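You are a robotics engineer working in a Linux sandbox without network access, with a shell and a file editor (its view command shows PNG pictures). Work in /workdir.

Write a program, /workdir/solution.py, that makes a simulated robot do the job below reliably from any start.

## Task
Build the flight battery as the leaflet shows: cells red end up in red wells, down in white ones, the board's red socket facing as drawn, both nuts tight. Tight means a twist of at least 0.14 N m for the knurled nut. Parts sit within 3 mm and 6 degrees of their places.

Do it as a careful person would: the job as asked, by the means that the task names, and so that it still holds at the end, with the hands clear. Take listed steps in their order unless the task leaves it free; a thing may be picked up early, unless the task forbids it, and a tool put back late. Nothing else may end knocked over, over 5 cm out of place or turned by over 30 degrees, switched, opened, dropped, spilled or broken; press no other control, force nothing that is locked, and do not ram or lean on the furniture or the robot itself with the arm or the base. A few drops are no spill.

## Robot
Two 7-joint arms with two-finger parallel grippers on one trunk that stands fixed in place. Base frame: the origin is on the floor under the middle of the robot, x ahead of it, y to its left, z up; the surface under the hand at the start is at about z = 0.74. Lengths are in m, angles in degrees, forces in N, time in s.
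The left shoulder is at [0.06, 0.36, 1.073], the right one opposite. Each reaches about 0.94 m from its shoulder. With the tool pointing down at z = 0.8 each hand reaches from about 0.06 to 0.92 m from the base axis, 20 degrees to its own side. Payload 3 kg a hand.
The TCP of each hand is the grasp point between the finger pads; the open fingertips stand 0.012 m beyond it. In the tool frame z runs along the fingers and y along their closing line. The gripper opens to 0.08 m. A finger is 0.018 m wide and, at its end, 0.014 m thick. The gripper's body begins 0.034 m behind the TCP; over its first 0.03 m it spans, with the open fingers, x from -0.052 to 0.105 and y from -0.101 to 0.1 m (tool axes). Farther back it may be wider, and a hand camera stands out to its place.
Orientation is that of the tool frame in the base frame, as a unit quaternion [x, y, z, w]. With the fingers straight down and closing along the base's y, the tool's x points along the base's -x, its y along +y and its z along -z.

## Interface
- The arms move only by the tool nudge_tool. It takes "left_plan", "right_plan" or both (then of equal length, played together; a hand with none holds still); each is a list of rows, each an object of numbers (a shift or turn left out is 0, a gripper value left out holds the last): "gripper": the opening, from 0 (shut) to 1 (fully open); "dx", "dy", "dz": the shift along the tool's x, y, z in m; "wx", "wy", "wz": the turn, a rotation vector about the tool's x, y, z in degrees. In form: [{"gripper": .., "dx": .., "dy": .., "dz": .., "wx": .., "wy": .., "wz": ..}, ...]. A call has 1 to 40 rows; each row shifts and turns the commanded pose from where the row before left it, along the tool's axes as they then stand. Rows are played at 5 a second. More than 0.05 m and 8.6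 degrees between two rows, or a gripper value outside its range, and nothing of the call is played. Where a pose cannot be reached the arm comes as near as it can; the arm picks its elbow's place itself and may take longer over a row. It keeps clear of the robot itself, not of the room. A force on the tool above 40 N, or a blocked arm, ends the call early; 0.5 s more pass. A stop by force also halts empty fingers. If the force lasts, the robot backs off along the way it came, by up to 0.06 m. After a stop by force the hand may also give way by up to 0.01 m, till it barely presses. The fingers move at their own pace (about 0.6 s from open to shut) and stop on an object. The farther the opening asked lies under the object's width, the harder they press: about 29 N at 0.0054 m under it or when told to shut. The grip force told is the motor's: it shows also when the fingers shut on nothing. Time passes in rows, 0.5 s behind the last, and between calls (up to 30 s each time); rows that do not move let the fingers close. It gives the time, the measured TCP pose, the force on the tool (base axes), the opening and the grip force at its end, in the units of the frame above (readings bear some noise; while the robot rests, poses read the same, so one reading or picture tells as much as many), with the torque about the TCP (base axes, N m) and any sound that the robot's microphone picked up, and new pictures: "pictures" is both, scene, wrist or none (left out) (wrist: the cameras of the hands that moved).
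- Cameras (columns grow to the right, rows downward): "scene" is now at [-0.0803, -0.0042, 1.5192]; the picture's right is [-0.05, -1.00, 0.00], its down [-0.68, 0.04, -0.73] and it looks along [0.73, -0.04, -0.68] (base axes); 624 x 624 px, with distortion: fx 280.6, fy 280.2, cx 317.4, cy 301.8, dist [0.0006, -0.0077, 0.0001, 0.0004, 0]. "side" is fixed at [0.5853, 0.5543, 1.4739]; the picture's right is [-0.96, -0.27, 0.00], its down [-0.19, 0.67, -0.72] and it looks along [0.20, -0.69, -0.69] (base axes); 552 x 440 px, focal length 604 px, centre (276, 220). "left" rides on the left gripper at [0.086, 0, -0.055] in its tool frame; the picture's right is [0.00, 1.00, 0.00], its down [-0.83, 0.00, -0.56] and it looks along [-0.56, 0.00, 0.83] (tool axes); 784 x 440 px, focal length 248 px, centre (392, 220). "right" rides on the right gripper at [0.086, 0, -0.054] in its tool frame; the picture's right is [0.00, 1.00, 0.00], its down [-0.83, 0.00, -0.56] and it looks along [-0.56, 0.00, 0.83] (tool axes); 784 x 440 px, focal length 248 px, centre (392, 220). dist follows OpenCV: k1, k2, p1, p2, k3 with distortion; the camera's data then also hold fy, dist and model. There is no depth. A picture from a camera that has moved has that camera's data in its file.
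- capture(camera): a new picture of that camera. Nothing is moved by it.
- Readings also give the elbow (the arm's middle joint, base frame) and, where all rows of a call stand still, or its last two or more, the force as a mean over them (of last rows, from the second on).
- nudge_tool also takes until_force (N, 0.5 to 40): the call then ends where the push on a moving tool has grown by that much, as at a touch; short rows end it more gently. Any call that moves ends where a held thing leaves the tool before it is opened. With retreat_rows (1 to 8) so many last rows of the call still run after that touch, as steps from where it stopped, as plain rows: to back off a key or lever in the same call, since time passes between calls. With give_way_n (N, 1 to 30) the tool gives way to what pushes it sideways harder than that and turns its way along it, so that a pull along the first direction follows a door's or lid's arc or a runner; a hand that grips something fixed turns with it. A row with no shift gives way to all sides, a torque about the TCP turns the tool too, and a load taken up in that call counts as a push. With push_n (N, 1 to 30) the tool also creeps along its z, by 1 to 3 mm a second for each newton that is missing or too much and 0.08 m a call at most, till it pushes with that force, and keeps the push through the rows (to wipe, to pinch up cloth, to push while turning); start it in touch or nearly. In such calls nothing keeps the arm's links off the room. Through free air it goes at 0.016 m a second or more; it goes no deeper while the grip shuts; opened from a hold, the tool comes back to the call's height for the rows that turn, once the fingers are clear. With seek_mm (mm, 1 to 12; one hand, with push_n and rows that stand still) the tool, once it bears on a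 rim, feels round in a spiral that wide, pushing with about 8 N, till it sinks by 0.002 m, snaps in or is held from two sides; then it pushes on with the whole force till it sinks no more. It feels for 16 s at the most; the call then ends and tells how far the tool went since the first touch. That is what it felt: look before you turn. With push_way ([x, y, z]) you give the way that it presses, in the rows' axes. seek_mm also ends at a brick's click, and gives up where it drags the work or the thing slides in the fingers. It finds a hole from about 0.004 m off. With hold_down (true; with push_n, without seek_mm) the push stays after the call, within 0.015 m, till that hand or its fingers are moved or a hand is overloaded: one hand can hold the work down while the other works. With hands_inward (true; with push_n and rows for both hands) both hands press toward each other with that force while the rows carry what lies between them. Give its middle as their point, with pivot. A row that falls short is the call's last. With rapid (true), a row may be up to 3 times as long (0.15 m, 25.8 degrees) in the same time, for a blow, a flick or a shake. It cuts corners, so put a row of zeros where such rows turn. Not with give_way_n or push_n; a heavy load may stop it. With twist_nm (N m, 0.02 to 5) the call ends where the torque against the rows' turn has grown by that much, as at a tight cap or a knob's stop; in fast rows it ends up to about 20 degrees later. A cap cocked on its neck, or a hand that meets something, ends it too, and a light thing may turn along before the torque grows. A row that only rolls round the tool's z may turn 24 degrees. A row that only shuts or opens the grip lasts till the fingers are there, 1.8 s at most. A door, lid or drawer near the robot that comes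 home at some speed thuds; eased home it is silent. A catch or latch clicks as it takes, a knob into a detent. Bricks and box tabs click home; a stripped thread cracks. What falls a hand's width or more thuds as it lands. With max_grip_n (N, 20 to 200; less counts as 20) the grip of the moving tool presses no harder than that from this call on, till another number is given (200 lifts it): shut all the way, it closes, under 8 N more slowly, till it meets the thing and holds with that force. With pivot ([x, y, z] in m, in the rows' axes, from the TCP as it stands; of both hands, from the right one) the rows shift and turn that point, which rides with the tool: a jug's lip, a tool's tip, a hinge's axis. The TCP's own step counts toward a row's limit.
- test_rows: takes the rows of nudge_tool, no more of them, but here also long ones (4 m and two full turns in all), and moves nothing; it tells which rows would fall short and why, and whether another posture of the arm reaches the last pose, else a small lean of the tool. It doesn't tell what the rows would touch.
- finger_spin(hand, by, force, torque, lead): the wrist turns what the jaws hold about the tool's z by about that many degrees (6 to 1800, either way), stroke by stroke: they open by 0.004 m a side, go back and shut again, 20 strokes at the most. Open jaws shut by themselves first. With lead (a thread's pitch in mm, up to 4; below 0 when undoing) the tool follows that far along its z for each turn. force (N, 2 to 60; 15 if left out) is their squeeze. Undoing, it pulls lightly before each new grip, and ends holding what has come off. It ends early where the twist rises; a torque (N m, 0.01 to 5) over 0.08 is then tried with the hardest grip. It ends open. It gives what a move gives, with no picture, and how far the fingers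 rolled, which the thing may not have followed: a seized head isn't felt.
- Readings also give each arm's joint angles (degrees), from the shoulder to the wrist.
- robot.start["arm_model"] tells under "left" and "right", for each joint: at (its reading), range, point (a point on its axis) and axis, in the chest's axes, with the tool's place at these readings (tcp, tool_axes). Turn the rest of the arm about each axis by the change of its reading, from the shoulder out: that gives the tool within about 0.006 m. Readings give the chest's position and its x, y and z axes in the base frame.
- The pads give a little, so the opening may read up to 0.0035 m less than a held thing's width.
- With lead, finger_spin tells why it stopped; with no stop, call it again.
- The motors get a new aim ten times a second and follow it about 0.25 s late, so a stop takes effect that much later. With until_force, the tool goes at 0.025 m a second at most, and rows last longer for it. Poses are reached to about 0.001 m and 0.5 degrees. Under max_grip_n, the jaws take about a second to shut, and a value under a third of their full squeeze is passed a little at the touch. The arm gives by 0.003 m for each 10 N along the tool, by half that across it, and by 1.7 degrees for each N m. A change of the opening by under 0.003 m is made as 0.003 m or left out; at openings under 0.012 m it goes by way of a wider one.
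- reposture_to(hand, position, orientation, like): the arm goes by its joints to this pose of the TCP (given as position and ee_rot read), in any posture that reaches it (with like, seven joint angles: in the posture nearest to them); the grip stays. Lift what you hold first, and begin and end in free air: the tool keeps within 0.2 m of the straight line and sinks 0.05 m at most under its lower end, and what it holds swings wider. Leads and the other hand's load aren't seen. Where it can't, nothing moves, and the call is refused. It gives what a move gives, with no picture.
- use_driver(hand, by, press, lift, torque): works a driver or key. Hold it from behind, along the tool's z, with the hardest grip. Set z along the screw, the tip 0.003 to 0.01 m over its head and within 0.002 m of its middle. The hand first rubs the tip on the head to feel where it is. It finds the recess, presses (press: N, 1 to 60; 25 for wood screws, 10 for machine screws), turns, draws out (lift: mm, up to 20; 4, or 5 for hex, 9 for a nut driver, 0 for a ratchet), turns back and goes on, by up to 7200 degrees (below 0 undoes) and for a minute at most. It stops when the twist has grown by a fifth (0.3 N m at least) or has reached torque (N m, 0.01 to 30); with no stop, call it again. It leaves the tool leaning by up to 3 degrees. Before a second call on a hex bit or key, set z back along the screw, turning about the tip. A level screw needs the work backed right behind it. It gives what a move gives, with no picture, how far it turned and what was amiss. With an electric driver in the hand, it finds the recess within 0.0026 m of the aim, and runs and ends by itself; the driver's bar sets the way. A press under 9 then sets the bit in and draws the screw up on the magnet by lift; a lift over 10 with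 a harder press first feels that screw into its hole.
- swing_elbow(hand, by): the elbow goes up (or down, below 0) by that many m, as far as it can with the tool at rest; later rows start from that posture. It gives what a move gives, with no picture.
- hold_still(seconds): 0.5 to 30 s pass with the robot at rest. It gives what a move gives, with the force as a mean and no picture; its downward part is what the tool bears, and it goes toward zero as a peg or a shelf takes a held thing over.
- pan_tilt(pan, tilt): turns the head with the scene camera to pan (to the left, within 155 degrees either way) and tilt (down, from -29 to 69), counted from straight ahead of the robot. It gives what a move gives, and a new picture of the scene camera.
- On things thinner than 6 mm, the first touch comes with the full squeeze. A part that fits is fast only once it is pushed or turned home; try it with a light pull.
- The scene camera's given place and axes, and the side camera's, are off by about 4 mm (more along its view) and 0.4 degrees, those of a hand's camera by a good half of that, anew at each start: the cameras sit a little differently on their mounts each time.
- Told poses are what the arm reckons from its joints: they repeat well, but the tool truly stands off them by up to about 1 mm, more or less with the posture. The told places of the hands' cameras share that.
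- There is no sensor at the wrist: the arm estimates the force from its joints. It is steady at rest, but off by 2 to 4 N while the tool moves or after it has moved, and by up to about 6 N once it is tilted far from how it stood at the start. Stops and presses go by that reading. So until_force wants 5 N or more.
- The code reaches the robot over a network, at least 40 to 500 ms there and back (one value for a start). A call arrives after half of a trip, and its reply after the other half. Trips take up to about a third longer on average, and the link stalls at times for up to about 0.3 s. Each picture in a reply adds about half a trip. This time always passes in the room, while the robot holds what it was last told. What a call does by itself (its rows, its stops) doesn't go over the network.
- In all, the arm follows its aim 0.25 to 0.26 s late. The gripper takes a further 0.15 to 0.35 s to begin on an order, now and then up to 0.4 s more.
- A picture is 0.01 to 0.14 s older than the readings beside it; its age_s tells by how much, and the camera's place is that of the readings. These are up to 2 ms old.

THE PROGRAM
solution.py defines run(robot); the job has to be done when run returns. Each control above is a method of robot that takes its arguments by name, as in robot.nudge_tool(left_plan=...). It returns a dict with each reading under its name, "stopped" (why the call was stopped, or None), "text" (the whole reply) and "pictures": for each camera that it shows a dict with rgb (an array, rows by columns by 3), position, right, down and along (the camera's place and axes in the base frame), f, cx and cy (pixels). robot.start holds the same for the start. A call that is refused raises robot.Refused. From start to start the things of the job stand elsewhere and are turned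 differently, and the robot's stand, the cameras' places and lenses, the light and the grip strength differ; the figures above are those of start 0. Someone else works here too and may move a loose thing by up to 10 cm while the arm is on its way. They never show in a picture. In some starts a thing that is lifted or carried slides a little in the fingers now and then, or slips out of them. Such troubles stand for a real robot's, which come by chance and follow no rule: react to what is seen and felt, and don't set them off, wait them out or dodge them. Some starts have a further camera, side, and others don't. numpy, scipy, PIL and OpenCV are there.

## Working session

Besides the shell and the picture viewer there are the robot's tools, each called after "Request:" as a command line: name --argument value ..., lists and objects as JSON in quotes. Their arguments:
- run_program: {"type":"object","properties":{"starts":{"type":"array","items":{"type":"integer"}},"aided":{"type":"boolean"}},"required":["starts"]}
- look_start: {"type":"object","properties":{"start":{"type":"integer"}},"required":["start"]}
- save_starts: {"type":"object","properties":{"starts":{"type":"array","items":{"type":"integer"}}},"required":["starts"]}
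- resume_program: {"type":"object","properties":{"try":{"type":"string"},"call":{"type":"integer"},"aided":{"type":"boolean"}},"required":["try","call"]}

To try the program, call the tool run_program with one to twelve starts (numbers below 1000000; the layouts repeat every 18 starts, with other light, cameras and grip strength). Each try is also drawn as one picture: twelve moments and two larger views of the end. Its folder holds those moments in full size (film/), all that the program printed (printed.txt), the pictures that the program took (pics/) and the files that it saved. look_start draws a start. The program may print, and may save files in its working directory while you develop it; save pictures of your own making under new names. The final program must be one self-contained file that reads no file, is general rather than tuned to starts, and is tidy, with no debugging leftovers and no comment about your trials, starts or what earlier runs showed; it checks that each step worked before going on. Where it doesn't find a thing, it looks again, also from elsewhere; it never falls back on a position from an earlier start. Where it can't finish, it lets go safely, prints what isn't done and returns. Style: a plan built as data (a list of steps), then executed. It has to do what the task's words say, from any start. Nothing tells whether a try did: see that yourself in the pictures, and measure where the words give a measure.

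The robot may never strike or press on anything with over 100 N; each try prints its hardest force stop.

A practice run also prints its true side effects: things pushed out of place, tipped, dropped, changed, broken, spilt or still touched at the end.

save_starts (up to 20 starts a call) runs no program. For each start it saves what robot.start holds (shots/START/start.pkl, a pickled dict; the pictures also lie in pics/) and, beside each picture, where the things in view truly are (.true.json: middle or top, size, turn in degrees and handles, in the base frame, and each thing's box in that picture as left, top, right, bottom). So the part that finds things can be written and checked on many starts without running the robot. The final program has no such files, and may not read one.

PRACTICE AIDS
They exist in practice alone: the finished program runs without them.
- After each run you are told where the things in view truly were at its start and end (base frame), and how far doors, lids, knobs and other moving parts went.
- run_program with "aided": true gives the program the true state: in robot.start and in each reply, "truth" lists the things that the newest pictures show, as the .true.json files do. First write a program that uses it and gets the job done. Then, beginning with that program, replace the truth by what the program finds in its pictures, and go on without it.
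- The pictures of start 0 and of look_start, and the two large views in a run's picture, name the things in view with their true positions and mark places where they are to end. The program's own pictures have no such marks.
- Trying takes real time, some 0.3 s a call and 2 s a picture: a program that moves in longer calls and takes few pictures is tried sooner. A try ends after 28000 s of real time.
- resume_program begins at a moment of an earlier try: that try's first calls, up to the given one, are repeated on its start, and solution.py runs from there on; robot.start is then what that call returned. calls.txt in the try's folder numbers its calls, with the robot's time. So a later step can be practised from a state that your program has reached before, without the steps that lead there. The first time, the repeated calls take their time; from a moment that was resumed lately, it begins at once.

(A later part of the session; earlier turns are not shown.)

```bash
cd /workdir; cat src/c_vision.py src/d_bench.py
```

```text
# ------------------------------------------------------------------ vision

FULL_COLOUR = {"green": 0.05, "red": 0.12, "amber": 0.12, "blue": 0.08}
FREE_ROWS = 404     # the hand's body fills the rows of a picture below this


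class View:
    """A hand camera's picture, with the pose it was taken from."""

    def __init__(self, picture, tool, mount, opening, balance):
        self.tool, self.opening = tool, opening
        self.eye = tool @ mount
        self.focus = picture["f"]
        self.centre = np.array([picture["cx"], picture["cy"]]) - 0.5
        self.rgb = np.minimum(picture["rgb"][:FREE_ROWS] * balance, 255 * balance.min()).astype(np.float32)
        self.in_front = [(finger_solids(opening), tool)]
        self.layers = {}

    def project(self, points):
        local = apply(inverse(self.eye), points)
        return self.centre + self.focus * local[..., :2] / np.maximum(local[..., 2:], 1e-3)

    def within(self, pixels, border=3):
        return ((pixels > border) & (pixels < np.array(self.rgb.shape[1::-1]) - 1 - border)).all(-1)

    def amount(self, colour):
        """How much of the colour each pixel holds, in grey levels."""
        if colour not in self.layers:
            r, g, b = cv2.split(self.rgb)
            self.layers[colour] = np.maximum(0, {
                "green": lambda: g - np.maximum(r, b),
                "red": lambda: r - g - np.abs(g - b),
                "amber": lambda: np.minimum(r, g) - b,
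                "blue": lambda: b - np.maximum(r, g),
                "black": lambda: 255 - (r + g + b) / 3,
                "white": lambda: np.minimum(np.minimum(r, g), b),
            }[colour]())
        return self.layers[colour]

    def share(self, colour):
        """From 0 where a pixel lacks the colour to 1 where it plainly has it."""
        return (self.amount(colour) / (sum(cv2.split(self.rgb)) + 30) / FULL_COLOUR[colour]).clip(0, 1)

    def sample(self, layer, pixels):
        pixels = pixels.astype(np.float32)
        return cv2.remap(layer, pixels[..., 0], pixels[..., 1], cv2.INTER_LINEAR,
                         borderMode=cv2.BORDER_REPLICATE)

    def open_pixels(self):
        """1 where the fingers, and what they hold, leave the picture free."""
        mask = np.ones(self.rgb.shape[:2], np.float32)
        for solids, frame in self.in_front:
            for solid in solids:
                corners = self.project(apply(frame, solid.corners(1.5) * MM)).round().astype(np.int32)
                cv2.fillConvexPoly(mask, cv2.convexHull(corners), 0)
        return mask

    def from_above(self, layer, points):
        """The layer's values at a grid of points, and where the view has any."""
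        pixels = self.project(points)
        return self.sample(layer, pixels), self.within(pixels) * (self.sample(self.open_pixels(), pixels) > 0.99)

    def hidden(self, points, things, margin):
        """Which points the things, given as solids with their pose, hide from this view."""
        hidden = np.zeros(len(points), bool)
        for solids, frame in things:
            back = inverse(frame)
            local, eye = apply(back, points) / MM, apply(back, self.eye[:3, 3]) / MM
            for solid in solids:
                if solid.filled:
                    hidden |= solid.hides(local, eye, margin)
        return hidden


def visible_edges(view, solids, frame, others=()):
    """The model's edges that the view can show: points, tangents, ways out and colours."""
    eye = apply(inverse(frame), view.eye[:3, 3]) / MM
    found = []
    for solid in solids:
        if solid.colour:
            points, tangents, outward = solid.edges(eye)
            beside = points + 0.3 * outward + 0.1 * unit(eye - points)
            keep = np.ones(len(points), bool)
            for other in solids:
                if other is not solid and other.filled:
                    keep &= ~other.hides(beside, eye, 0.0)
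            found.append((points[keep] * MM, tangents[keep], outward[keep], np.full(keep.sum(), solid.colour)))
    points, tangents, outward, colours = (np.concatenate(column) for column in zip(*found))
    world = apply(frame, points)
    keep = view.within(view.project(world)) & ~view.hidden(world, [*view.in_front, *others], 1.0)
    return points[keep], tangents[keep], outward[keep], colours[keep]


def match_edges(view, frame, edges, reach):
    """Seeks each edge across itself: its normal in the picture, its offset, and whether it showed."""
    points, tangents, outward, colours = edges
    pixels = view.project(apply(frame, points))
    along = unit(view.project(apply(frame, points + 1e-4 * tangents)) - pixels)
    normals = along[:, ::-1] * (1, -1)
    out = view.project(apply(frame, points + 1e-4 * outward)) - pixels
    normals *= np.sign((out * normals).sum(1))[:, None]
    steps = np.arange(-reach - 1.5, reach + 1.6, 0.5)
    lines = pixels[:, None] + steps[:, None] * normals[:, None]
    falls = np.zeros((len(points), len(steps) - 4))
    for colour in set(colours):
        mine = colours == colour
        profile = sum(view.sample(view.amount(colour), lines[mine] + side * along[mine, None])
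                      for side in (-1, 0, 1)) / 3
        falls[mine] = profile[:, :-4] + profile[:, 1:-3] - profile[:, 3:-1] - profile[:, 4:]
    nearness = 1 - 0.5 * (steps[3:-3] / reach) ** 2
    best = (falls[:, 1:-1] * nearness).argmax(1) + 1
    before, peak, after = (falls[np.arange(len(best)), best + k] for k in (-1, 0, 1))
    offsets = steps[best + 2] + (0.25 * (before - after) / np.minimum(before - 2 * peak + after, -1e-6)).clip(-1, 1)
    showed = (peak > np.where(np.isin(colours, ("white", "black")), 25, 10)) & (peak >= np.maximum(before, after) * 0.97)
    return normals, offsets, showed


@dataclass
class Fit:
    pose: np.ndarray
    quality: float      # the share of the visible edges that lie where the model has them
    count: int          # how many edge points that are


def fit(views, solids, start, spread, others=(), reaches=(6, 4, 3, 2, 2), edges_of=visible_edges):
    """Moves the model onto its edges in the views.

    spread tells how far off the start may be, along the model's axes in
    millimetres and about them in degrees.
    """
    scale = np.array(spread, float) * np.repeat([MM, np.pi / 180], 3)
    frame, moved = start, np.zeros(6)
    for reach in reaches:
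        slopes, offsets, seen = [], [], 0
        for view in views:
            edges = edges_of(view, solids, frame, others)
            if not len(edges[0]):
                continue
            normals, offset, showed = match_edges(view, frame, edges, reach)
            points, normals = edges[0][showed], normals[showed]
            here = view.project(apply(frame, points))
            nudges = [np.tile(axis, (len(points), 1)) for axis in np.eye(3)]
            nudges += [np.cross(axis, points) for axis in np.eye(3)]
            slopes.append(np.column_stack([((view.project(apply(frame, points + 1e-5 * nudge)) - here)
                                            * normals).sum(1) / 1e-5 for nudge in nudges]) * scale)
            offsets.append(offset[showed])
            seen += len(showed)
        if sum(map(len, offsets)) < 6:
            return Fit(start, 0.0, 0)
        slopes, offsets = np.vstack(slopes), np.concatenate(offsets)
        step = np.zeros(6)
        for tolerance in np.linspace(reach, max(reach / 4, 0.5), 5):
            weights = 1 / (1 + ((offsets - slopes @ step) / tolerance) ** 2) ** 2
            step = np.linalg.solve(slopes.T @ (slopes * weights[:, None]) + np.eye(6),
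                                   slopes.T @ (weights * offsets) - moved)
        moved += step
        change = moved * scale
        frame = start @ pose(change[:3], Rotation.from_rotvec(change[3:]).as_matrix())
    count = int((np.abs(offsets - slopes @ step) < 1.0).sum())
    return Fit(frame, count / seen, count)


def pad_edges(view, *_):
    """The edges of the black finger pads that face the hand's camera."""
    half = view.opening / MM / 2
    front, back, top, tip = 8.9, -7.65, -5.9, 9.5
    rows = []
    for side in (-1, 1):
        rows += [((front, side * (half + 9.43), z), (0, 0, 1), (0, side, 0)) for z in np.linspace(-4, 8, 12)]
        rows += [((x, side * (half + 7.97), top), (1, 0, 0), (0, side, 0)) for x in np.linspace(-6, 7, 12)]
        for y in side * (half + np.linspace(1.5, 7, 6)):
            rows += [((front, y, tip), (0, 1, 0), (0, 0, 1)), ((back, y, top), (0, 1, 0), (-1, 0, 0))]
    points, tangents, outward = np.array(rows, float).transpose(1, 0, 2)
    return points * MM, tangents, outward, np.full(len(rows), "black")


def true_mount(view):
    """Where the camera really sits on the tool, judged by the fingers it sees; None if they don't show."""
    starts = [view.tool @ shift(0, y, z) for y in (0, -3 * MM, 3 * MM) for z in (0, -3 * MM, 3 * MM)]
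    best = max((fit([view], (), start, (4, 4, 4, 0.25, 0.01, 0.25), reaches=(10, 6, 4, 2, 2), edges_of=pad_edges)
                for start in starts), key=lambda result: result.quality)
    return inverse(best.pose) @ view.eye if best.quality > 0.65 else None


def table_grid(window, step):
    xs, ys = np.arange(window[0], window[1], step), np.arange(window[2], window[3], step)
    return np.stack(np.meshgrid(xs, ys, [TABLE], indexing="ij"), -1)[:, :, 0]


@functools.lru_cache(maxsize=None)
def stencil(top, colour, height, yaw, step):
    """Weights that respond to the colour inside the top faces at this height and to its lack beside them."""
    band = 4 * step / MM
    reach = max(np.hypot(abs(s.x) + s.length / 2, abs(s.y) + s.width / 2) for s in top) + band
    ticks = np.arange(-round(reach * MM / step), round(reach * MM / step) + 1) * step / MM
    points = np.stack(np.meshgrid(ticks, ticks, indexing="ij"), -1) @ turn("z", yaw)[:2, :2]

    def nearest(solids):
        return np.min([s.outside(points) for s in solids] + [np.full(points.shape[:2], np.inf)], 0)

    mine = [s for s in top if (s.colour, s.high) == (colour, height)]
    faces, holes = nearest([s for s in mine if s.filled]), nearest([s for s in mine if not s.filled])
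    covers = nearest([s for s in top if s.filled and s.high > height])
    alike = nearest([s for s in top if s.filled and s.colour == colour])
    inside = (faces < 0) & (holes > 0) & (covers > 0)
    if any(s.kind == "rim" for s in mine):
        inside &= faces > -3
    lacks = [area / area.sum() for area in ((faces < band) & (alike > 0), holes < 0) if area.any()]
    return (inside / inside.sum() - sum(lacks) / len(lacks)).astype(np.float32) if inside.any() else None


def mean_from_above(views, layer_of, points):
    values, known = zip(*(view.from_above(layer_of(view), points) for view in views))
    return (np.sum(np.multiply(values, known), 0) / np.sum(known, 0).clip(1)).astype(np.float32)


def colour_scores(views, top, points, step, yaws):
    """How well the top faces' colours are met at each grid point, for each yaw."""
    faces = {(s.colour, s.high) for s in top if s.filled and s.colour in FULL_COLOUR}
    maps = {(colour, height): mean_from_above(views, lambda view: view.share(colour), points + (0, 0, height * MM))
            for colour, height in faces}
    scores = []
    for yaw in yaws:
        stencils = {face: stencil(top, *face, yaw, step) for face in faces}
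        scores.append(np.mean([cv2.filter2D(maps[face], -1, weights)
                               for face, weights in stencils.items() if weights is not None], 0))
    return np.array(scores)


def nut_scores(views, points, step):
    """How much each grid point looks like a dark hole in a plain, bright, colourless ring."""
    ticks = np.arange(-6, 7) * step / MM
    ring = (np.abs(np.hypot(*np.meshgrid(ticks, ticks)) - 5.8) < 0.8).astype(np.uint8)
    top = points + (0, 0, NUT_HEIGHT * MM)
    scores = []
    for view in views:
        level, known = view.from_above(view.amount("white") / np.median(view.amount("white")), top)
        tint, _ = view.from_above(np.max([view.share(colour) for colour in FULL_COLOUR], 0), top)
        darkest, brightest = cv2.erode(level, ring), cv2.dilate(level, ring)
        score = (darkest - level - (brightest - darkest) / 2) / darkest.clip(0.7)
        score = score.clip(0) * cv2.erode(known.astype(np.uint8), ring) * (cv2.blur(tint, (15, 15)) < 0.3)
        scores.append(2 * cv2.dilate(score, np.ones((3, 3))) + 0.2 * score)
    return np.sort(scores, 0)[-3:].mean(0, keepdims=True)


def scan(views, rest, window, allowed, most):
    """Likely places of the foot of a part that rests within the window, the likeliest first."""
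    step = 3 * MM if rest.period else 1.25 * MM
    points, yaws = table_grid(window, step), range(0, rest.period or 1, 10)
    scores = colour_scores(views, rest.top, points, step, yaws) if rest.top else nut_scores(views, points, step)
    best, which = scores.max(0), scores.argmax(0)
    peaks = np.argwhere((best == ndimage.maximum_filter(best, 13)) & (best > 0.1) & allowed(points))
    peaks = sorted(map(tuple, peaks), key=lambda peak: -best[peak])[:most]
    return [flat(*points[peak], yaws[which[peak]]) for peak in peaks]


def plain_regions(view):
    """Numbers the large, even areas of a picture, such as the table top; all else is 0."""
    logs = cv2.GaussianBlur(np.log(view.rgb + 20), (0, 0), 1.0)
    slope = np.hypot(*np.gradient(logs, axis=(0, 1))).max(2)
    plain = cv2.erode(((slope < 0.02) * view.open_pixels()).astype(np.uint8), np.ones((3, 3)))
    _, labels, stats, _ = cv2.connectedComponentsWithStats(plain, connectivity=4)
    labels *= stats[labels, cv2.CC_STAT_AREA] > 6000
    return cv2.dilate(labels.astype(np.float32), np.ones((5, 5)))


# ------------------------------------------------------------------- bench

WINDOW, GRID = (0.40, 1.14, -0.62, 0.54), 0.005
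HOLDER_HEIGHT, LEAFLET_HEIGHT, LEAFLET_SLOPE = 0.016, 0.27, 2.75


@dataclass(eq=False)
class Part:
    rest: Rest
    pose: np.ndarray        # in the base frame; in the tool's while it is held; in the pack's once it is built in
    quality: float = 1.0    # how well it was seen

    @property
    def name(self):
        return self.rest.name

    @property
    def solids(self):
        return self.rest.solids

    @property
    def foot(self):
        return self.pose @ inverse(self.rest.lie)


def sighting(views, rest, foot, others=(), reaches=(6, 4, 3, 2, 2)):
    """The part as the views nearest to it show it, if it rests about there."""
    facing = [view for view in views if view.within(view.project(foot[:3, 3]))]
    spread = (4, 4, 0.3 + rest.perch / 2, *np.abs(rest.lie[2, :3]) * (6 if rest.period else 0) + 0.01)
    start = foot @ shift(z=rest.perch / 2 * MM) @ rest.lie
    fits = sorted((fit([view], rest.solids, start, spread, others, reaches)
                   for view in sorted(facing, key=lambda view: distance(view.eye, foot))[:3]),
                  key=lambda result: -result.quality)
    if not fits:
        return Part(rest, start, 0.0)
    return Part(rest, fits[0].pose, np.mean([result.quality for result in fits[:2]]))


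class Bench:
    """What is known of the table and of the things on it."""

    def __init__(self):
        self.base, self.built, self.loose = None, [], []
        self.grid = table_grid(WINDOW, GRID)
        self.heights = np.zeros(self.grid.shape[:2])    # of the things that are no parts
        self.top = np.zeros(self.grid.shape[:2], bool)  # the stretch of table that the kit lies on

    @staticmethod
    def at(layer, points):
        index = ((points[..., :2] - WINDOW[::2]) / GRID).round().astype(int).clip(0, np.array(layer.shape) - 1)
        return layer[index[..., 0], index[..., 1]]

    def things(self, but=None):
        """The models of the known parts with their poses."""
        parts = [part for part in (self.base, *self.loose) if part and part is not but]
        return ([(part.solids, part.pose) for part in parts]
                + [(part.solids, self.base.pose @ part.pose) for part in self.built if part is not but])

    def obstacles(self, things):
        """Points on these things and on all that is no part."""
        heaps = (self.grid + self.heights[..., None] * (0, 0, 1))[::2, ::2][self.heights[::2, ::2] > 0]
        return np.vstack([heaps, *(apply(frame, surface(solids)) for solids, frame in things)])

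    def free_space(self, things):
        """How far each grid point is from these things, from all that is no part and from the table's edge."""
        return np.minimum(self.footprint(things), GRID * ndimage.distance_transform_edt(self.top & (self.heights == 0)))

    def footprint(self, things):
        """How far each grid point is from the things, seen from above."""
        taken = np.zeros(self.grid.shape[:2], np.uint8)
        for solids, frame in things:
            cells = ((apply(frame, surface(solids))[:, :2] - WINDOW[::2]) / GRID).round().astype(np.int32)
            cv2.fillConvexPoly(taken, cv2.convexHull(cells[:, ::-1].copy()), 1)
        return ndimage.distance_transform_edt(taken == 0) * GRID

    def add(self, part):
        if part.name == "base":
            self.base = part
        else:
            self.loose.append(part)

    def remove(self, part):
        self.loose = [rest for rest in self.loose if rest is not part]
        if part is self.base:
            self.base = None

    def missing(self):
        have = [part.name for part in (self.base, *self.built, *self.loose) if part]
        return [name for name, count in KIT.items() for _ in range(count - have.count(name))]

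    def read(self, views):
        """Finds the parts and maps the table anew."""
        regions = [plain_regions(view) for view in views]
        bare, seen = np.any([(known * plain > 0.5, known > 0) for plain, known in (
            view.from_above(np.sign(numbers), self.grid) for view, numbers in zip(views, regions))], 0)
        self.find_parts(views, bare)
        if self.base:
            self.map_table(views, regions, seen & ~bare)

    def find_parts(self, views, bare):
        likely = (ndimage.distance_transform_edt(~bare) * GRID < 0.055) & ndimage.binary_dilation(~bare)
        self.loose = []
        for name in KIT:
            wanted = KIT[name] - sum(part.name == name for part in self.built)
            found = [sighting(views, rest, foot) for rest in RESTS if rest.name == name and wanted
                     for foot in scan(views, rest, WINDOW, lambda points: self.at(likely, points), wanted + 2)]
            kept = []
            for part in sorted(found, key=lambda part: -part.quality):
                if part.quality > 0.42 and all(distance(part.pose, rival.pose) > 0.017 for rival in kept):
                    kept.append(part)
            if name == "base":
                self.base = kept[0] if kept else None
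                likely &= self.footprint(self.things()) > 0 if kept else True
            else:
                self.loose += kept[:wanted]

    def map_table(self, views, regions, covered):
        """Takes what covers the table and is no part for a heap as steep as a leaflet."""
        ring = apply(self.base.pose, 0.09 * unit(disc(0, 0, 180, 0, 0).edges(np.ones(3))[0] * (1, 1, 0)))
        votes = np.zeros(self.grid.shape[:2])
        for view, numbers in zip(views, regions):
            around, known = view.from_above(numbers, ring[None])
            around = around[(known > 0) & (around > 0)].round().astype(int)
            if len(around):
                votes += np.prod(view.from_above((numbers == np.bincount(around).argmax()).astype(np.float32),
                                                 self.grid), 0)
        top = np.zeros(votes.shape, np.uint8)
        cv2.fillConvexPoly(top, cv2.convexHull(cv2.findNonZero((votes > 1.5).astype(np.uint8))), 1)
        self.top = top > 0
        cells = [(part.solids, part.pose) for part in self.loose if part.name == "cell"]
        covered = ndimage.binary_opening(covered & (self.footprint(self.things()[:1] + [
            (part.solids, part.pose) for part in self.loose if part.name != "cell"]) > 0.012), np.ones((6, 6)))
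        heaps = covered & (self.footprint(cells) > 0.03) if cells else covered
        self.heights = np.maximum(covered * HOLDER_HEIGHT, (LEAFLET_SLOPE * GRID * (
            ndimage.distance_transform_edt(heaps) - 1)).clip(0, LEAFLET_HEIGHT))
```

```bash
cd /workdir; cat src/e_arms.py src/f_planning.py
```

```text
# -------------------------------------------------------------------- arms

SIDE = {"left": 1, "right": -1}
FULL_OPENING = 0.08
STILL = {"dz": 0.0}


class Setback(Exception):
    """A step went wrong in a way that another attempt may mend."""


def other(hand):
    return "right" if hand == "left" else "left"


def shoulder(hand):
    return np.array([0.06, 0.36 * SIDE[hand], 1.073])


def lean_and_yaw(hand, tool):
    """A tool's lean from straight down, as a rotation vector, and its yaw as the wrist winds to it."""
    x, y, z = tool[:3, 2]
    lean = unit(np.array([y, -x, 0])) * np.degrees(np.arctan2(np.hypot(x, y), -z))
    upright = (rotated(-lean) @ tool)[:3, 0]
    middle = unwound_yaw(hand, tool[:3, 3])
    return lean, middle + wrap(heading(-upright) - middle)


def unwound_yaw(hand, position):
    """The yaw at which the wrist is in the middle of its range."""
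    return heading(position - shoulder(hand)) - 45 * SIDE[hand]


def poses_between(hand, start, end, stride):
    """Tool poses along the straight way, close enough together to be rows."""
    (lean, yaw), (last_lean, last_yaw) = lean_and_yaw(hand, start), lean_and_yaw(hand, end)
    angle = np.linalg.norm(last_lean - lean) + abs(last_yaw - yaw)
    count = int(max(distance(start, end) / stride, angle / 8)) + 1
    return [pose(start[:3, 3] + t * (end[:3, 3] - start[:3, 3])) @ rotated(lean + t * (last_lean - lean))
            @ downward((0, 0, 0), yaw + t * (last_yaw - yaw)) for t in np.arange(1, count + 1) / count]


def row(start, end):
    values = *apply(inverse(start), end[:3, 3]), *rotation_between(start, end)
    return dict(zip(("dx", "dy", "dz", "wx", "wy", "wz"), map(float, values)))


def jaws(opening):
    return {"gripper": opening / FULL_OPENING}


class Arms:
    """Both arms with their cameras, as the latest reply tells them."""

    def __init__(self, robot):
        self.robot, self.reply = robot, robot.start
        self.mounts, self.balances, self.calibrated = {}, {}, set()
        for hand in HANDS:
            picture = robot.start["pictures"][hand]
            eye = pose(picture["position"], np.column_stack([picture[axis] for axis in ("right", "down", "along")]))
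            self.mounts[hand] = inverse(self.tool(hand)) @ eye
            self.balances[hand] = np.ones(3)

    def tool(self, hand):
        return pose(self.reply[f"{hand}_position"], Rotation.from_quat(self.reply[f"{hand}_ee_rot"]).as_matrix())

    def opening(self, hand):
        return self.reply[f"{hand}_gripper_width"]

    def view(self, hand):
        """The picture that came with the latest reply."""
        return View(self.reply["pictures"][hand], self.tool(hand), self.mounts[hand],
                    self.opening(hand), self.balances[hand])

    def calibrate(self):
        """Learns from the latest pictures where the cameras really sit and what they make of the grey table."""
        for hand in set(HANDS) - self.calibrated:
            view = self.view(hand)
            colours, known = view.from_above(view.rgb, table_grid((0.58, 0.82, -0.3, 0.2), 0.01))
            grey = np.median(colours[known > 0], axis=0)
            self.balances[hand] *= grey.mean() / grey
            mount = true_mount(view)
            if mount is not None:
                self.mounts[hand] = mount
                self.calibrated.add(hand)

    def rows(self, hand, way, stride=0.04):
        """The rows that lead from where the tool stands through the poses of the way."""
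        poses = [self.tool(hand)]
        for end in way:
            poses += poses_between(hand, poses[-1], end, stride)
        return [row(a, b) for a, b in itertools.pairwise(poses)]

    def play(self, plans, look=False, **options):
        """Plays each hand's rows; tells whether they were stopped."""
        length = max(map(len, plans.values())) + look
        for first in range(0, length, 40):
            last = min(first + 40, length)
            self.reply = self.robot.nudge_tool(
                **{f"{hand}_plan": (rows + [STILL] * length)[first:last] for hand, rows in plans.items()},
                pictures="wrist" if look and last == length else "none", **options)
            if self.reply["stopped"]:
                return True
        return False


# ---------------------------------------------------------------- planning

PITCHES = (0, -8, -16, -24, -32, -40, 8, 16)
WORK_SPOT = np.array([0.63, 0.0])
HOVER = TABLE + 0.11        # the height of an empty hand that looks at a part


@dataclass(frozen=True, eq=False)
class Seat:
    """Where a part is to go: in the pack's frame, or in the base frame if it is on the table."""
    name: str
    place: np.ndarray
    turns: tuple = (0, 180)     # the turns about its upright axis that will do
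    entry: float = 0.0          # how far above its place it first meets something, in millimetres


@dataclass(frozen=True, eq=False)
class Grasp:
    hand: str
    part: Part
    grip: Grip
    yaw: float
    pitch: float

    @property
    def tool(self):
        height = self.grip.tips * MM + tips_below(self.pitch)
        return self.part.foot @ downward((self.grip.x * MM, self.grip.y * MM, height), self.yaw, self.pitch)

    @property
    def in_hand(self):
        return inverse(self.tool) @ self.part.pose


def tips_below(pitch):
    """How far the fingertips reach below the TCP."""
    return 0.012 * np.cos(np.radians(pitch)) + 0.009 * np.sin(np.radians(abs(pitch)))


def raised(tool, by):
    return shift(z=by) @ tool


def lifted(tool, level):
    return raised(tool, max(level - tool[2, 3], 0))


def strain(hand, tool):
    """How hard a pose is for the arm: about 0 if it is easy, infinite if it is out of reach."""
    back = shoulder(hand) - apply(tool, (0, 0, -0.207))
    spare = 0.719 - np.linalg.norm(back - 0.088 * unit(back - (back @ tool[:3, 2]) * tool[:3, 2]))
    wound = abs(lean_and_yaw(hand, tool)[1] - unwound_yaw(hand, tool[:3, 3]))
    if spare < 0.008 or wound > 152:
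        return np.inf
    return max(0.04 - spare, 0) * 60 + (wound / 120) ** 4 + max(-tool[1, 3] * SIDE[hand], 0) * 5


def clearance(solids, frame, points):
    local = apply(inverse(frame), points) / MM
    local = local[(np.abs(local[:, :2]) < 150).all(1)]
    return min(solid.gap(local).min(initial=100) for solid in solids) * MM


def room(tool, opening, obstacles):
    """How far the hand stays from the obstacles, and its body from the table."""
    lowest = apply(tool, surface(HAND_BODY))[:, 2].min()
    return min(clearance(finger_solids(opening) + HAND_BODY, tool, obstacles), lowest - TABLE)


def pose_cost(hand, tool, opening, obstacles, least):
    cost = strain(hand, tool)
    if np.isinf(cost):
        return cost
    gap = room(tool, opening, obstacles)
    return cost + max(0.012 - gap, 0) * 400 if gap >= least else np.inf


def best_placing(hand, part, in_hand, width, place, turns, obstacles):
    """The least costly way to put a held part in its place: its cost and the part's pose."""
    centre = flat(*place[:3, 3], heading(place[:3, 0]))
    closing = (inverse(centre) @ place @ inverse(in_hand))[:3, 1]
    square = 0 if part.name not in ("cell", "nut") or abs(place[2, 2]) < 0.5 else 90 - heading(closing)
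    poses = [centre @ turn("z", square + yaw) @ inverse(centre) @ place for yaw in turns]
    return min(((pose_cost(hand, final @ inverse(in_hand), width + 0.003, obstacles, -0.001), final)
                for final in poses), key=lambda option: option[0])


def handovers_needed(in_hand, place):
    """How often a held cell has to change hands until its free end is the one that goes down."""
    if in_hand[:3, 2] @ in_hand[:3, 3] * place[2, 2] > 0:
        return 1
    return 0 if abs(in_hand[2, 2]) > 0.6 else 2


def grasps(part, obstacles):
    """The possible grasps of a part with their costs, the best first."""
    options = []
    for hand, grip, pitch in itertools.product(HANDS, part.rest.grips, PITCHES):
        for yaw in grip.yaws:
            grasp = Grasp(hand, part, grip, yaw, pitch)
            cost = pose_cost(hand, grasp.tool, grip.opening * MM, obstacles, 0.002)
            if cost < np.inf and strain(hand, lifted(grasp.tool, HOVER)) < np.inf:
                options.append((cost + abs(pitch) / 8 + grip.cost, grasp))
    return sorted(options, key=lambda option: option[0])


def best_grasp(bench, parts, place, turns):
    """The best way to take one of the parts so that it can then be put in the place; None if there is none."""
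    best, least = None, np.inf
    for part in parts:
        obstacles = bench.obstacles(bench.things(but=part))
        for cost, grasp in grasps(part, obstacles):
            if cost >= least:
                break
            changes = handovers_needed(grasp.in_hand, place) if part.name == "cell" else 0
            cost += 50 * changes or best_placing(grasp.hand, part, grasp.in_hand, grasp.grip.width * MM,
                                                 place, turns, obstacles)[0]
            if cost < least:
                best, least = grasp, cost
    return best


def spot_cost(frame, askew):
    return 20 * np.linalg.norm(frame[:2, 3] - WORK_SPOT) + 80 * max(frame[0, 3] - 0.71, 0) + askew / 20


def free_places(bench, part, yaws):
    """Poses on the table in which the part has room, with their costs, the best first."""
    space, options = bench.free_space(bench.things(but=part)), []
    outline = apply(part.rest.lie, surface(part.solids)[::3])
    for (x, y, _), yaw in itertools.product(table_grid((0.51, 0.78, -0.24, 0.25), 0.015).reshape(-1, 3), yaws):
        foot = flat(x, y, TABLE, yaw)
        gap = bench.at(space, apply(foot, outline)).min()
        if gap > 0.012:
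            options.append((spot_cost(foot, abs(yaw - 90)) + max(0.05 - gap, 0) * 60, foot @ part.rest.lie))
    return sorted(options, key=lambda option: option[0])


def nut_turner(pack, stud):
    """The hand for the nut on this stud, and the yaw at which its camera points away from the pack."""
    outward = pack[:3, 0] * np.sign(stud)
    return "left" if outward[1] > 0 else "right", heading(-outward)


def over_nut(pack, stud, yaw, pitch=0.0):
    return downward(apply(pack, (stud * MM, 0, (NUT_SEAT + 2.5) * MM + tips_below(pitch))), yaw, pitch)


def work_cost(pack, obstacles, takings):
    """How much a pack standing there would hinder the work on its nuts and the taking of the flat parts."""
    cost = 0.0
    for stud in STUDS:
        hand, yaw = nut_turner(pack, stud)
        middle = unwound_yaw(hand, pack[:3, 3])
        tools = [over_nut(pack, stud, yaw, -45)] + [over_nut(pack, stud, middle + by) for by in (-120, -40, 40, 120)]
        cost += np.mean([pose_cost(hand, tool, 0.03, obstacles, 0.008) for tool in tools])
    block = apply(pack, surface((Solid(0, 0, 114, 58, 15, 40, STUD_TOP),)))
    for options in takings:
        least = options[0][0] + 20
        for price, grasp in options:
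            if price < least:
                least = min(least, price + max(0.025 - clearance(HAND_BODY, grasp.tool, block), 0) * 400)
        cost += least - options[0][0]
    return cost


def work_spot(bench):
    """The pose in which the pack is best built; None if there is no room for it."""
    base, best, least = bench.base, None, np.inf
    others = [thing for thing in bench.things() if thing[1] is not base.pose]
    takings = [grasps(part, bench.obstacles([thing for thing in others if thing[1] is not part.pose]))[:20]
               for part in bench.loose if part.name != "cell"]
    obstacles, askew = bench.obstacles(others), abs(heading(base.pose[:3, 0]) % 180 - 90)
    options = [(spot_cost(base.pose, askew) - 1.5, base.pose)] if askew < 30 else []
    for cost, pack in options + free_places(bench, base, (90, 75, 105, 60, 120))[:150]:
        if cost < least:
            cost += work_cost(pack, obstacles, filter(None, takings))
            if cost < least:
                best, least = pack, cost
    return best


def handover_poses(bench, giver, in_hand):
    """Both hands' poses at which a cell, held level, goes from one to the other end first."""
    obstacles, side = bench.obstacles(bench.things()), SIDE[giver]
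    free_end = np.sign(in_hand[:3, 2] @ in_hand[:3, 3])
    level = [turn("x", 90 * side * free_end) @ turn("z", roll) for roll in range(0, 360, 10)]

    def oddness(cell):
        lean, yaw = lean_and_yaw(giver, shift(*WORK_SPOT, 1.0) @ cell @ inverse(in_hand))
        return np.linalg.norm(lean) + abs(yaw) / 2

    cell, space, options = min(level, key=oddness), bench.free_space(bench.things()), []
    for point in table_grid((0.52, 0.7, -0.16, 0.17), 0.04).reshape(-1, 3):
        middle = pose(point + (0, 0, 0.21))
        giving = middle @ cell @ inverse(in_hand)
        taking = middle @ shift(y=-side * (CELL_END - 7) * MM) @ turn("x", 90 * side) @ downward((0, 0, 0))
        cost = pose_cost(giver, giving, 0.04, obstacles, 0.015) + pose_cost(other(giver), taking, 0.04, obstacles, 0.015)
        options.append((cost - 40 * min(bench.at(space, point), 0.1), giving, taking))
    cost, giving, taking = min(options, key=lambda option: option[0])
    return (giving, taking) if cost < np.inf else None


def route(hand, start, goal, opening, load, obstacles):
    """The lowest way up, across and down that leaves the hand and its load room; None if there is none."""
    def clear(tool):
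        if load:
            frame = tool @ load.pose
            lowest = apply(frame, surface(load.solids))[:, 2].min()
            if min(clearance(load.solids, frame, obstacles), lowest - TABLE) < 0.01:
                return False
        return room(tool, opening, obstacles) > 0.01

    for level in TABLE + np.array((0.07, 0.09, 0.11, 0.13, 0.16, 0.2, 0.26, 0.34)):
        up, over = lifted(start, level), lifted(goal, level)
        nearer = (min(up[0, 3], over[0, 3]) - 0.08, *(up + over)[1:3, 3] / 2)
        for turning in ([], [pose(up[:3, 3], over[:3, :3])], [pose(over[:3, 3], up[:3, :3])],
                        [pose(nearer, up[:3, :3]), pose(nearer, over[:3, :3])]):
            way = [up, *turning, over]
            if all(strain(hand, tool) < np.inf for tool in turning) and clear(up) and clear(over) and all(
                    clear(tool) for a, b in itertools.pairwise(way) for tool in poses_between(hand, a, b, 0.015)):
                return [*way, goal]
    return None
```

```bash
cd /workdir; cat src/g_job.py src/h_plan.py
```

```text
# --------------------------------------------------------------------- job

SURVEYS = (((0.53, 0.2, 1.08, -10), (0.70, 0.18, 1.08, -5), (0.58, 0.32, 1.07, 0)),
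           ((0.50, 0.14, 1.05, 5), (0.62, 0.15, 1.06, 10), (0.72, 0.30, 1.07, 5)))
TOUCH = 7.0         # newtons
THREAD_PITCH = 0.0007
TIGHT_GRIP = 25     # newtons; the pads slip on a nut at about 0.24 N m then


class Job:
    """The actions that the plan is made of."""

    def __init__(self, robot):
        self.arms, self.bench = Arms(robot), Bench()
        self.held = dict.fromkeys(HANDS)
        self.wound = dict.fromkeys(STUDS, 0.0)

    # ---- moving

    def move(self, hand, *way, stride=0.04, opening=None, **options):
        rows = self.arms.rows(hand, way, stride)
        if opening is not None:
            rows[0] |= jaws(opening)
        stopped = self.arms.play({hand: rows}, **options)
        self.check_hold(hand)
        if stopped and "until_force" not in options:
            raise Setback(f"the {hand} arm was stopped: {self.arms.reply['stopped']}")
        return stopped

    def check_hold(self, hand):
        part = self.held[hand]
        if part and self.arms.opening(hand) < min(grip.width for grip in part.rest.grips) * MM / 2:
            self.held[hand] = None
            raise Setback(f"the {part.name} slipped out of the {hand} hand")

    def set_jaws(self, hand, opening):
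        self.arms.play({hand: [jaws(opening)]})

    def travel(self, hand, goal, opening=None, **options):
        """Goes up, across and down to the goal, clear of all that is known."""
        width = max(opening or 0, self.arms.opening(hand))
        way = route(hand, self.arms.tool(hand), goal, width, self.held[hand], self.bench.obstacles(self.bench.things()))
        if way is None:
            raise Setback(f"no clear way for the {hand} hand")
        if opening is not None:
            self.move(hand, way.pop(0))
        self.move(hand, *way, opening=opening, **options)

    def park(self, hand):
        goal = downward((0.45, 0.42 * SIDE[hand], 1.07))
        if distance(self.arms.tool(hand), goal) > 0.02:
            self.travel(hand, goal)

    def view(self, hand):
        view, part = self.arms.view(hand), self.held[hand]
        if part:
            view.in_front.append((part.solids, view.tool @ part.pose))
        return view

    # ---- looking

    def look_around(self, stops):
        views = []
        for x, y, z, pitch in stops:
            goals = {hand: downward((x, y * SIDE[hand], z), 0, pitch) for hand in HANDS}
            plans = {hand: self.arms.rows(hand, [lifted(self.arms.tool(hand), z), goals[hand]]) for hand in HANDS}
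            for rows in plans.values():
                rows[-1] |= jaws(FULL_OPENING)
            if self.arms.play({hand: rows + [STILL] * 2 for hand, rows in plans.items()}, look=True):
                raise Setback(f"the arms were stopped: {self.arms.reply['stopped']}")
            self.arms.calibrate()
            views += [self.arms.view(hand) for hand in HANDS]
        return views

    def survey(self):
        """Finds all parts, from further places if one is missing."""
        views = []
        for stops in SURVEYS:
            views += self.look_around(stops)
            self.bench.read(views)
            if not self.bench.missing():
                return
        if not self.bench.base:
            raise Setback("the base is nowhere to be seen")

    def locate(self, part, view):
        """Corrects the pose of a resting part by a close view."""
        others = self.bench.things(but=part)
        foot = flat(*part.foot[:2, 3], TABLE, heading(part.foot[:3, 0]))
        seen = max((sighting([view], part.rest, shift(x, y) @ foot, others, (9, 6, 4, 2, 2))
                    for x, y in ((0, 0), (4 * MM, 0), (-4 * MM, 0), (0, 4 * MM), (0, -4 * MM))),
                   key=lambda result: result.quality)
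        if seen.quality < 0.45:
            raise Setback(f"the {part.name} is not where it was")
        part.pose = seen.pose

    def measure(self, hand):
        """Corrects how the held part sits in the hand by the latest picture."""
        view, part = self.arms.view(hand), self.held[hand]
        spread = {"nut": (2, 2, 0.3, 0.3, 0.3, 0.01), "cell": (2, 2, 2, 2, 2, 0.01)}.get(part.name, (2,) * 6)
        result = fit([view], part.solids, view.tool @ part.pose, spread, self.bench.things(), (9, 6, 4, 2, 2))
        if result.quality < 0.4:
            raise Setback(f"the {part.name} has shifted in the {hand} hand")
        part.pose = inverse(view.tool) @ result.pose

    # ---- handling

    def pick(self, grasp):
        hand, part, opening = grasp.hand, grasp.part, grasp.grip.opening * MM
        self.park(other(hand))
        self.travel(hand, lifted(grasp.tool, max(HOVER, grasp.tool[2, 3] + 0.05)), opening, look=True)
        self.locate(part, self.view(hand))
        level = self.arms.tool(hand)[2, 3]
        self.move(hand, lifted(grasp.tool, level))
        if self.move(hand, grasp.tool, stride=0.005, until_force=TOUCH + 2):
            raise Setback(f"the fingers met something on their way to the {part.name}")
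        self.set_jaws(hand, 0)
        if abs(self.arms.opening(hand) - grasp.grip.width * MM) > 0.003:
            self.set_jaws(hand, opening)
            raise Setback(f"the fingers missed the {part.name}")
        self.take(hand, part, grasp.tool)

    def take(self, hand, part, tool):
        """Notes a part as held; the fingers have drawn it to their middle along their closing line."""
        now = self.arms.tool(hand)
        part.pose = shift(y=-apply(inverse(now), tool[:3, 3])[1]) @ inverse(now) @ part.pose
        self.held[hand] = part
        self.bench.remove(part)

    def release(self, hand):
        """Lets go and rises clear; gives the part, with its pose in the base frame."""
        part, self.held[hand] = self.held[hand], None
        part.pose = self.arms.tool(hand) @ part.pose
        self.set_jaws(hand, min(self.arms.opening(hand) + 0.0045, FULL_OPENING))
        return part

    def rise(self, hand, **options):
        tool = self.arms.tool(hand)
        self.move(hand, lifted(tool, max(HOVER, tool[2, 3] + 0.035)), stride=0.015, **options)

    def set_down(self, hand, places, turns):
        """Puts the held part on the table, in the first of the places that the hand can serve."""
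        part, obstacles = self.held[hand], self.bench.obstacles(self.bench.things())
        for place in places:
            cost, final = best_placing(hand, part, part.pose, self.arms.opening(hand), place, turns, obstacles)
            if cost < np.inf:
                goal = final @ inverse(part.pose)
                self.travel(hand, raised(goal, 0.025))
                self.move(hand, raised(goal, -0.006), stride=0.004, until_force=TOUCH)
                self.bench.add(self.release(hand))
                self.rise(hand)
                return
        raise Setback(f"no room to set the {part.name} down")

    def hand_over(self, giver):
        """Passes the held cell to the other hand, which takes it by its free end."""
        taker, cell = other(giver), self.held[giver]
        poses = handover_poses(self.bench, giver, cell.pose)
        if poses is None:
            raise Setback("no room to turn the cell over")
        giving, taking = poses
        self.travel(giver, giving, look=True)
        self.measure(giver)
        frame = self.arms.tool(giver) @ cell.pose
        free_end = np.sign(cell.pose[:3, 2] @ cell.pose[:3, 3])
        taking[:3, 3] = apply(frame, (0, 0, free_end * (CELL_END - 7) * MM))
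        self.travel(taker, taking @ shift(z=-0.07), 0.04, look=False)
        self.check_hold(giver)
        if self.move(taker, taking, stride=0.005, until_force=TOUCH + 2):
            self.move(taker, taking @ shift(z=-0.07))
            raise Setback("the fingers met something on their way to the cell")
        self.set_jaws(taker, 0)
        if abs(self.arms.opening(taker) - CELL_WIDTH * MM) > 0.003:
            self.move(taker, taking @ shift(z=-0.07), opening=0.04)
            raise Setback("the fingers missed the cell")
        self.held[giver], cell.pose = None, frame
        self.take(taker, cell, taking)
        self.set_jaws(giver, 0.04)
        self.move(giver, self.arms.tool(giver) @ shift(z=-0.07), stride=0.02)
        self.park(giver)
        return taker

    def insert(self, hand, seat):
        """Lowers the held part onto its seat, aiming by the hand's camera."""
        part, base = self.held[hand], self.bench.base
        cost, final = best_placing(hand, part, part.pose, self.arms.opening(hand), base.pose @ seat.place,
                                   seat.turns, self.bench.obstacles(self.bench.things()))
        if cost == np.inf:
            raise Setback(f"the {hand} hand can't put the {part.name} in as it holds it")
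        place = inverse(base.pose) @ final

        def above(height):
            return raised(base.pose @ place @ inverse(part.pose), height)

        def look_again():
            self.measure(hand)
            self.locate(base, self.view(hand))

        over_studs = (STUD_TOP + 14) * MM - apply(place, surface(part.solids))[:, 2].min()
        self.travel(hand, above(over_studs), look=True)
        look_again()
        self.move(hand, above(over_studs))
        for _ in range(4):
            self.move(hand, above(seat.entry * MM + 0.006), stride=0.005, until_force=TOUCH + 2, look=True)
            look_again()
            self.move(hand, above(seat.entry * MM + 0.003), above(-0.003), stride=0.003, until_force=TOUCH, look=True)
            look_again()
            if self.arms.tool(hand)[2, 3] - above(0)[2, 3] < 0.0015:
                return place
        raise Setback(f"the {part.name} doesn't go home")

    def build_in(self, hand, place):
        part = self.release(hand)
        part.pose = place
        self.bench.built.append(part)
        self.rise(hand, look=True)
        self.locate(self.bench.base, self.view(hand))

    # ---- the nuts

    def turn_rows(self, degrees, lead=THREAD_PITCH):
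        count = int(np.ceil(abs(degrees) / 23))
        return [{"wz": degrees / count, "dz": lead * degrees / count / 360}] * count

    def run_down(self, stud, degrees):
        """Turns a nut down its stud in long strokes."""
        base = self.bench.base
        hand, _ = nut_turner(base.pose, stud)
        self.park(other(hand))

        def start():
            return over_nut(base.pose, stud, unwound_yaw(hand, apply(base.pose, (stud * MM, 0, 0))) + 135)

        self.travel(hand, raised(start(), 0.035), 0.03, look=True)
        self.locate(base, self.view(hand))
        self.move(hand, raised(start(), 0.035))
        if self.move(hand, raised(start(), 0.002), stride=0.004, until_force=TOUCH + 2):
            raise Setback("the fingers met something on their way to the nut")
        while self.wound[stud] < degrees:
            self.move(hand, raised(start(), 0.002), start())
            self.set_jaws(hand, 0)
            if abs(self.arms.opening(hand) - 0.0196) > 0.003:
                raise Setback("the fingers missed the nut")
            self.arms.play({hand: self.turn_rows(270) + [STILL, jaws(0.03)] + self.turn_rows(-270, 0)})
            self.wound[stud] += 270
        self.rise(hand, look=True)
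        self.locate(base, self.view(hand))

    def tighten(self, stud):
        """Turns a nut until the pads slip on it, while the other hand holds the pack by the other nut."""
        base = self.bench.base
        hand, yaw = nut_turner(base.pose, stud)
        holder = other(hand)
        self.park(hand)
        for mine, x, pitch, twist in ((holder, -stud, -45, 180), (hand, stud, 0, 32)):
            def goal():
                return over_nut(base.pose, x, nut_turner(base.pose, stud)[1] + twist, pitch)

            self.travel(mine, raised(goal(), 0.035), 0.034, look=True)
            if mine == holder:
                self.locate(base, self.view(mine))
            self.move(mine, raised(goal(), 0.035))
            if self.move(mine, goal(), stride=0.004, until_force=TOUCH + 2):
                raise Setback("the fingers met something on their way to the nut")
            self.arms.play({mine: [jaws(0)]}, max_grip_n=TIGHT_GRIP)
            if abs(self.arms.opening(mine) - 0.0196) > 0.003:
                raise Setback("the fingers missed the nut")
        start, stops = self.arms.tool(hand), []
        while sum(stops[-4:]) < 3:
            if len(stops) == 40:
                raise Setback("the nut doesn't come tight")
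            stops.append(self.arms.play({hand: self.turn_rows(64)}, twist_nm=0.25))
            self.set_jaws(hand, 0.028)
            self.arms.play({hand: self.arms.rows(hand, [start]) + [STILL, jaws(0)]})
        for _ in range(4):
            self.arms.play({hand: self.turn_rows(64) + [STILL, jaws(0.028)]})
            self.arms.play({hand: self.arms.rows(hand, [start]) + [STILL, jaws(0)]})
        for mine in (hand, holder):
            self.set_jaws(mine, 0.034)
            self.rise(mine)
            self.park(mine)

    # ---- the steps

    def set_up_base(self):
        """Moves the base to where both hands can work on it."""
        base, spot = self.bench.base, work_spot(self.bench)
        if spot is None:
            raise Setback("no room to work on the base")
        if spot is not base.pose:
            grasp = best_grasp(self.bench, [base], spot, (0, 180))
            if grasp is None:
                raise Setback("the base can't be taken")
            self.pick(grasp)
            self.set_down(grasp.hand, [spot], (0, 180))
            self.move(grasp.hand, raised(self.arms.tool(grasp.hand), 0.02), look=True)
            self.locate(base, self.view(grasp.hand))

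    def mount(self, seat):
        """Fetches a part and puts it on its seat."""
        parts = [part for part in self.bench.loose if part.name == seat.name]
        grasp = best_grasp(self.bench, parts, self.bench.base.pose @ seat.place, seat.turns)
        if grasp is None:
            raise Setback(f"no {seat.name} can be taken")
        hand = grasp.hand
        self.pick(grasp)
        while seat.name == "cell" and handovers_needed(self.held[hand].pose, seat.place):
            hand = self.hand_over(hand)
        self.build_in(hand, self.insert(hand, seat))

    def stand_clear(self):
        for hand in HANDS:
            self.park(hand)

    def recover(self):
        """Puts down what is held and looks at the table anew."""
        for hand in sorted(HANDS, key=lambda hand: self.held[hand] is not None):
            part = self.held[hand]
            if part:
                part.rest = max((rest for rest in RESTS if rest.name == part.name),
                                key=lambda rest: -(part.pose @ inverse(rest.lie))[2, 2])
                places = [place for _, place in free_places(self.bench, part, (90,))]
                self.set_down(hand, places[:40], ALL_ROUND[::2] if part.name in ("cell", "nut") else (0, 180))
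            self.park(hand)
        self.survey()


# -------------------------------------------------------------------- plan

@dataclass(frozen=True)
class Step:
    name: str
    action: object
    arguments: tuple = ()


def cell_step(x, y):
    way_up = "up" if WELLS[x, y] == "red" else "down"
    place = shift(x * MM, y * MM, (WELL_FLOOR + CELL_END) * MM) @ turn("x", 0 if way_up == "up" else 180)
    return Step(f"cell red end {way_up} in the well at ({x:g}, {y:g})", Job.mount,
                (Seat("cell", place, entry=WELL_TOP - WELL_FLOOR),))


PLAN = [
    Step("find the parts", Job.survey),
    Step("set up the base", Job.set_up_base),
    *(cell_step(*well) for colour in ("red", "white") for well in WELLS if WELLS[well] == colour),
    Step("spacer", Job.mount, (Seat("spacer", shift(z=SPACER_SEAT * MM), entry=STUD_TOP - SPACER_SEAT),)),
    Step("board", Job.mount, (Seat("board", shift(z=BOARD_SEAT * MM), (0,), STUD_TOP - BOARD_SEAT),)),
    *(step for number, stud in enumerate(STUDS, 1) for step in (
        Step(f"nut {number} on its stud", Job.mount, (Seat("nut", shift(stud * MM, 0, 77.5 * MM), (0, 90, 180, 270), 2.5),)),
        Step(f"run nut {number} down", Job.run_down, (stud, 1620)))),
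    *(Step(f"tighten nut {number}", Job.tighten, (stud,)) for number, stud in enumerate(STUDS, 1)),
    Step("hands clear", Job.stand_clear),
]
ATTEMPTS = 3


def carry_out(job, step):
    for attempt in range(ATTEMPTS):
        try:
            if attempt:
                job.recover()
            step.action(job, *step.arguments)
            return True
        except (Setback, job.arms.robot.Refused) as trouble:
            print(f"{step.name}: {trouble}")
    return False


def run(robot):
    job = Job(robot)
    for number, step in enumerate(PLAN):
        if not carry_out(job, step):
            print("Not done:", "; ".join(step.name for step in PLAN[number:]))
            return
    print("The flight battery is built.")
```

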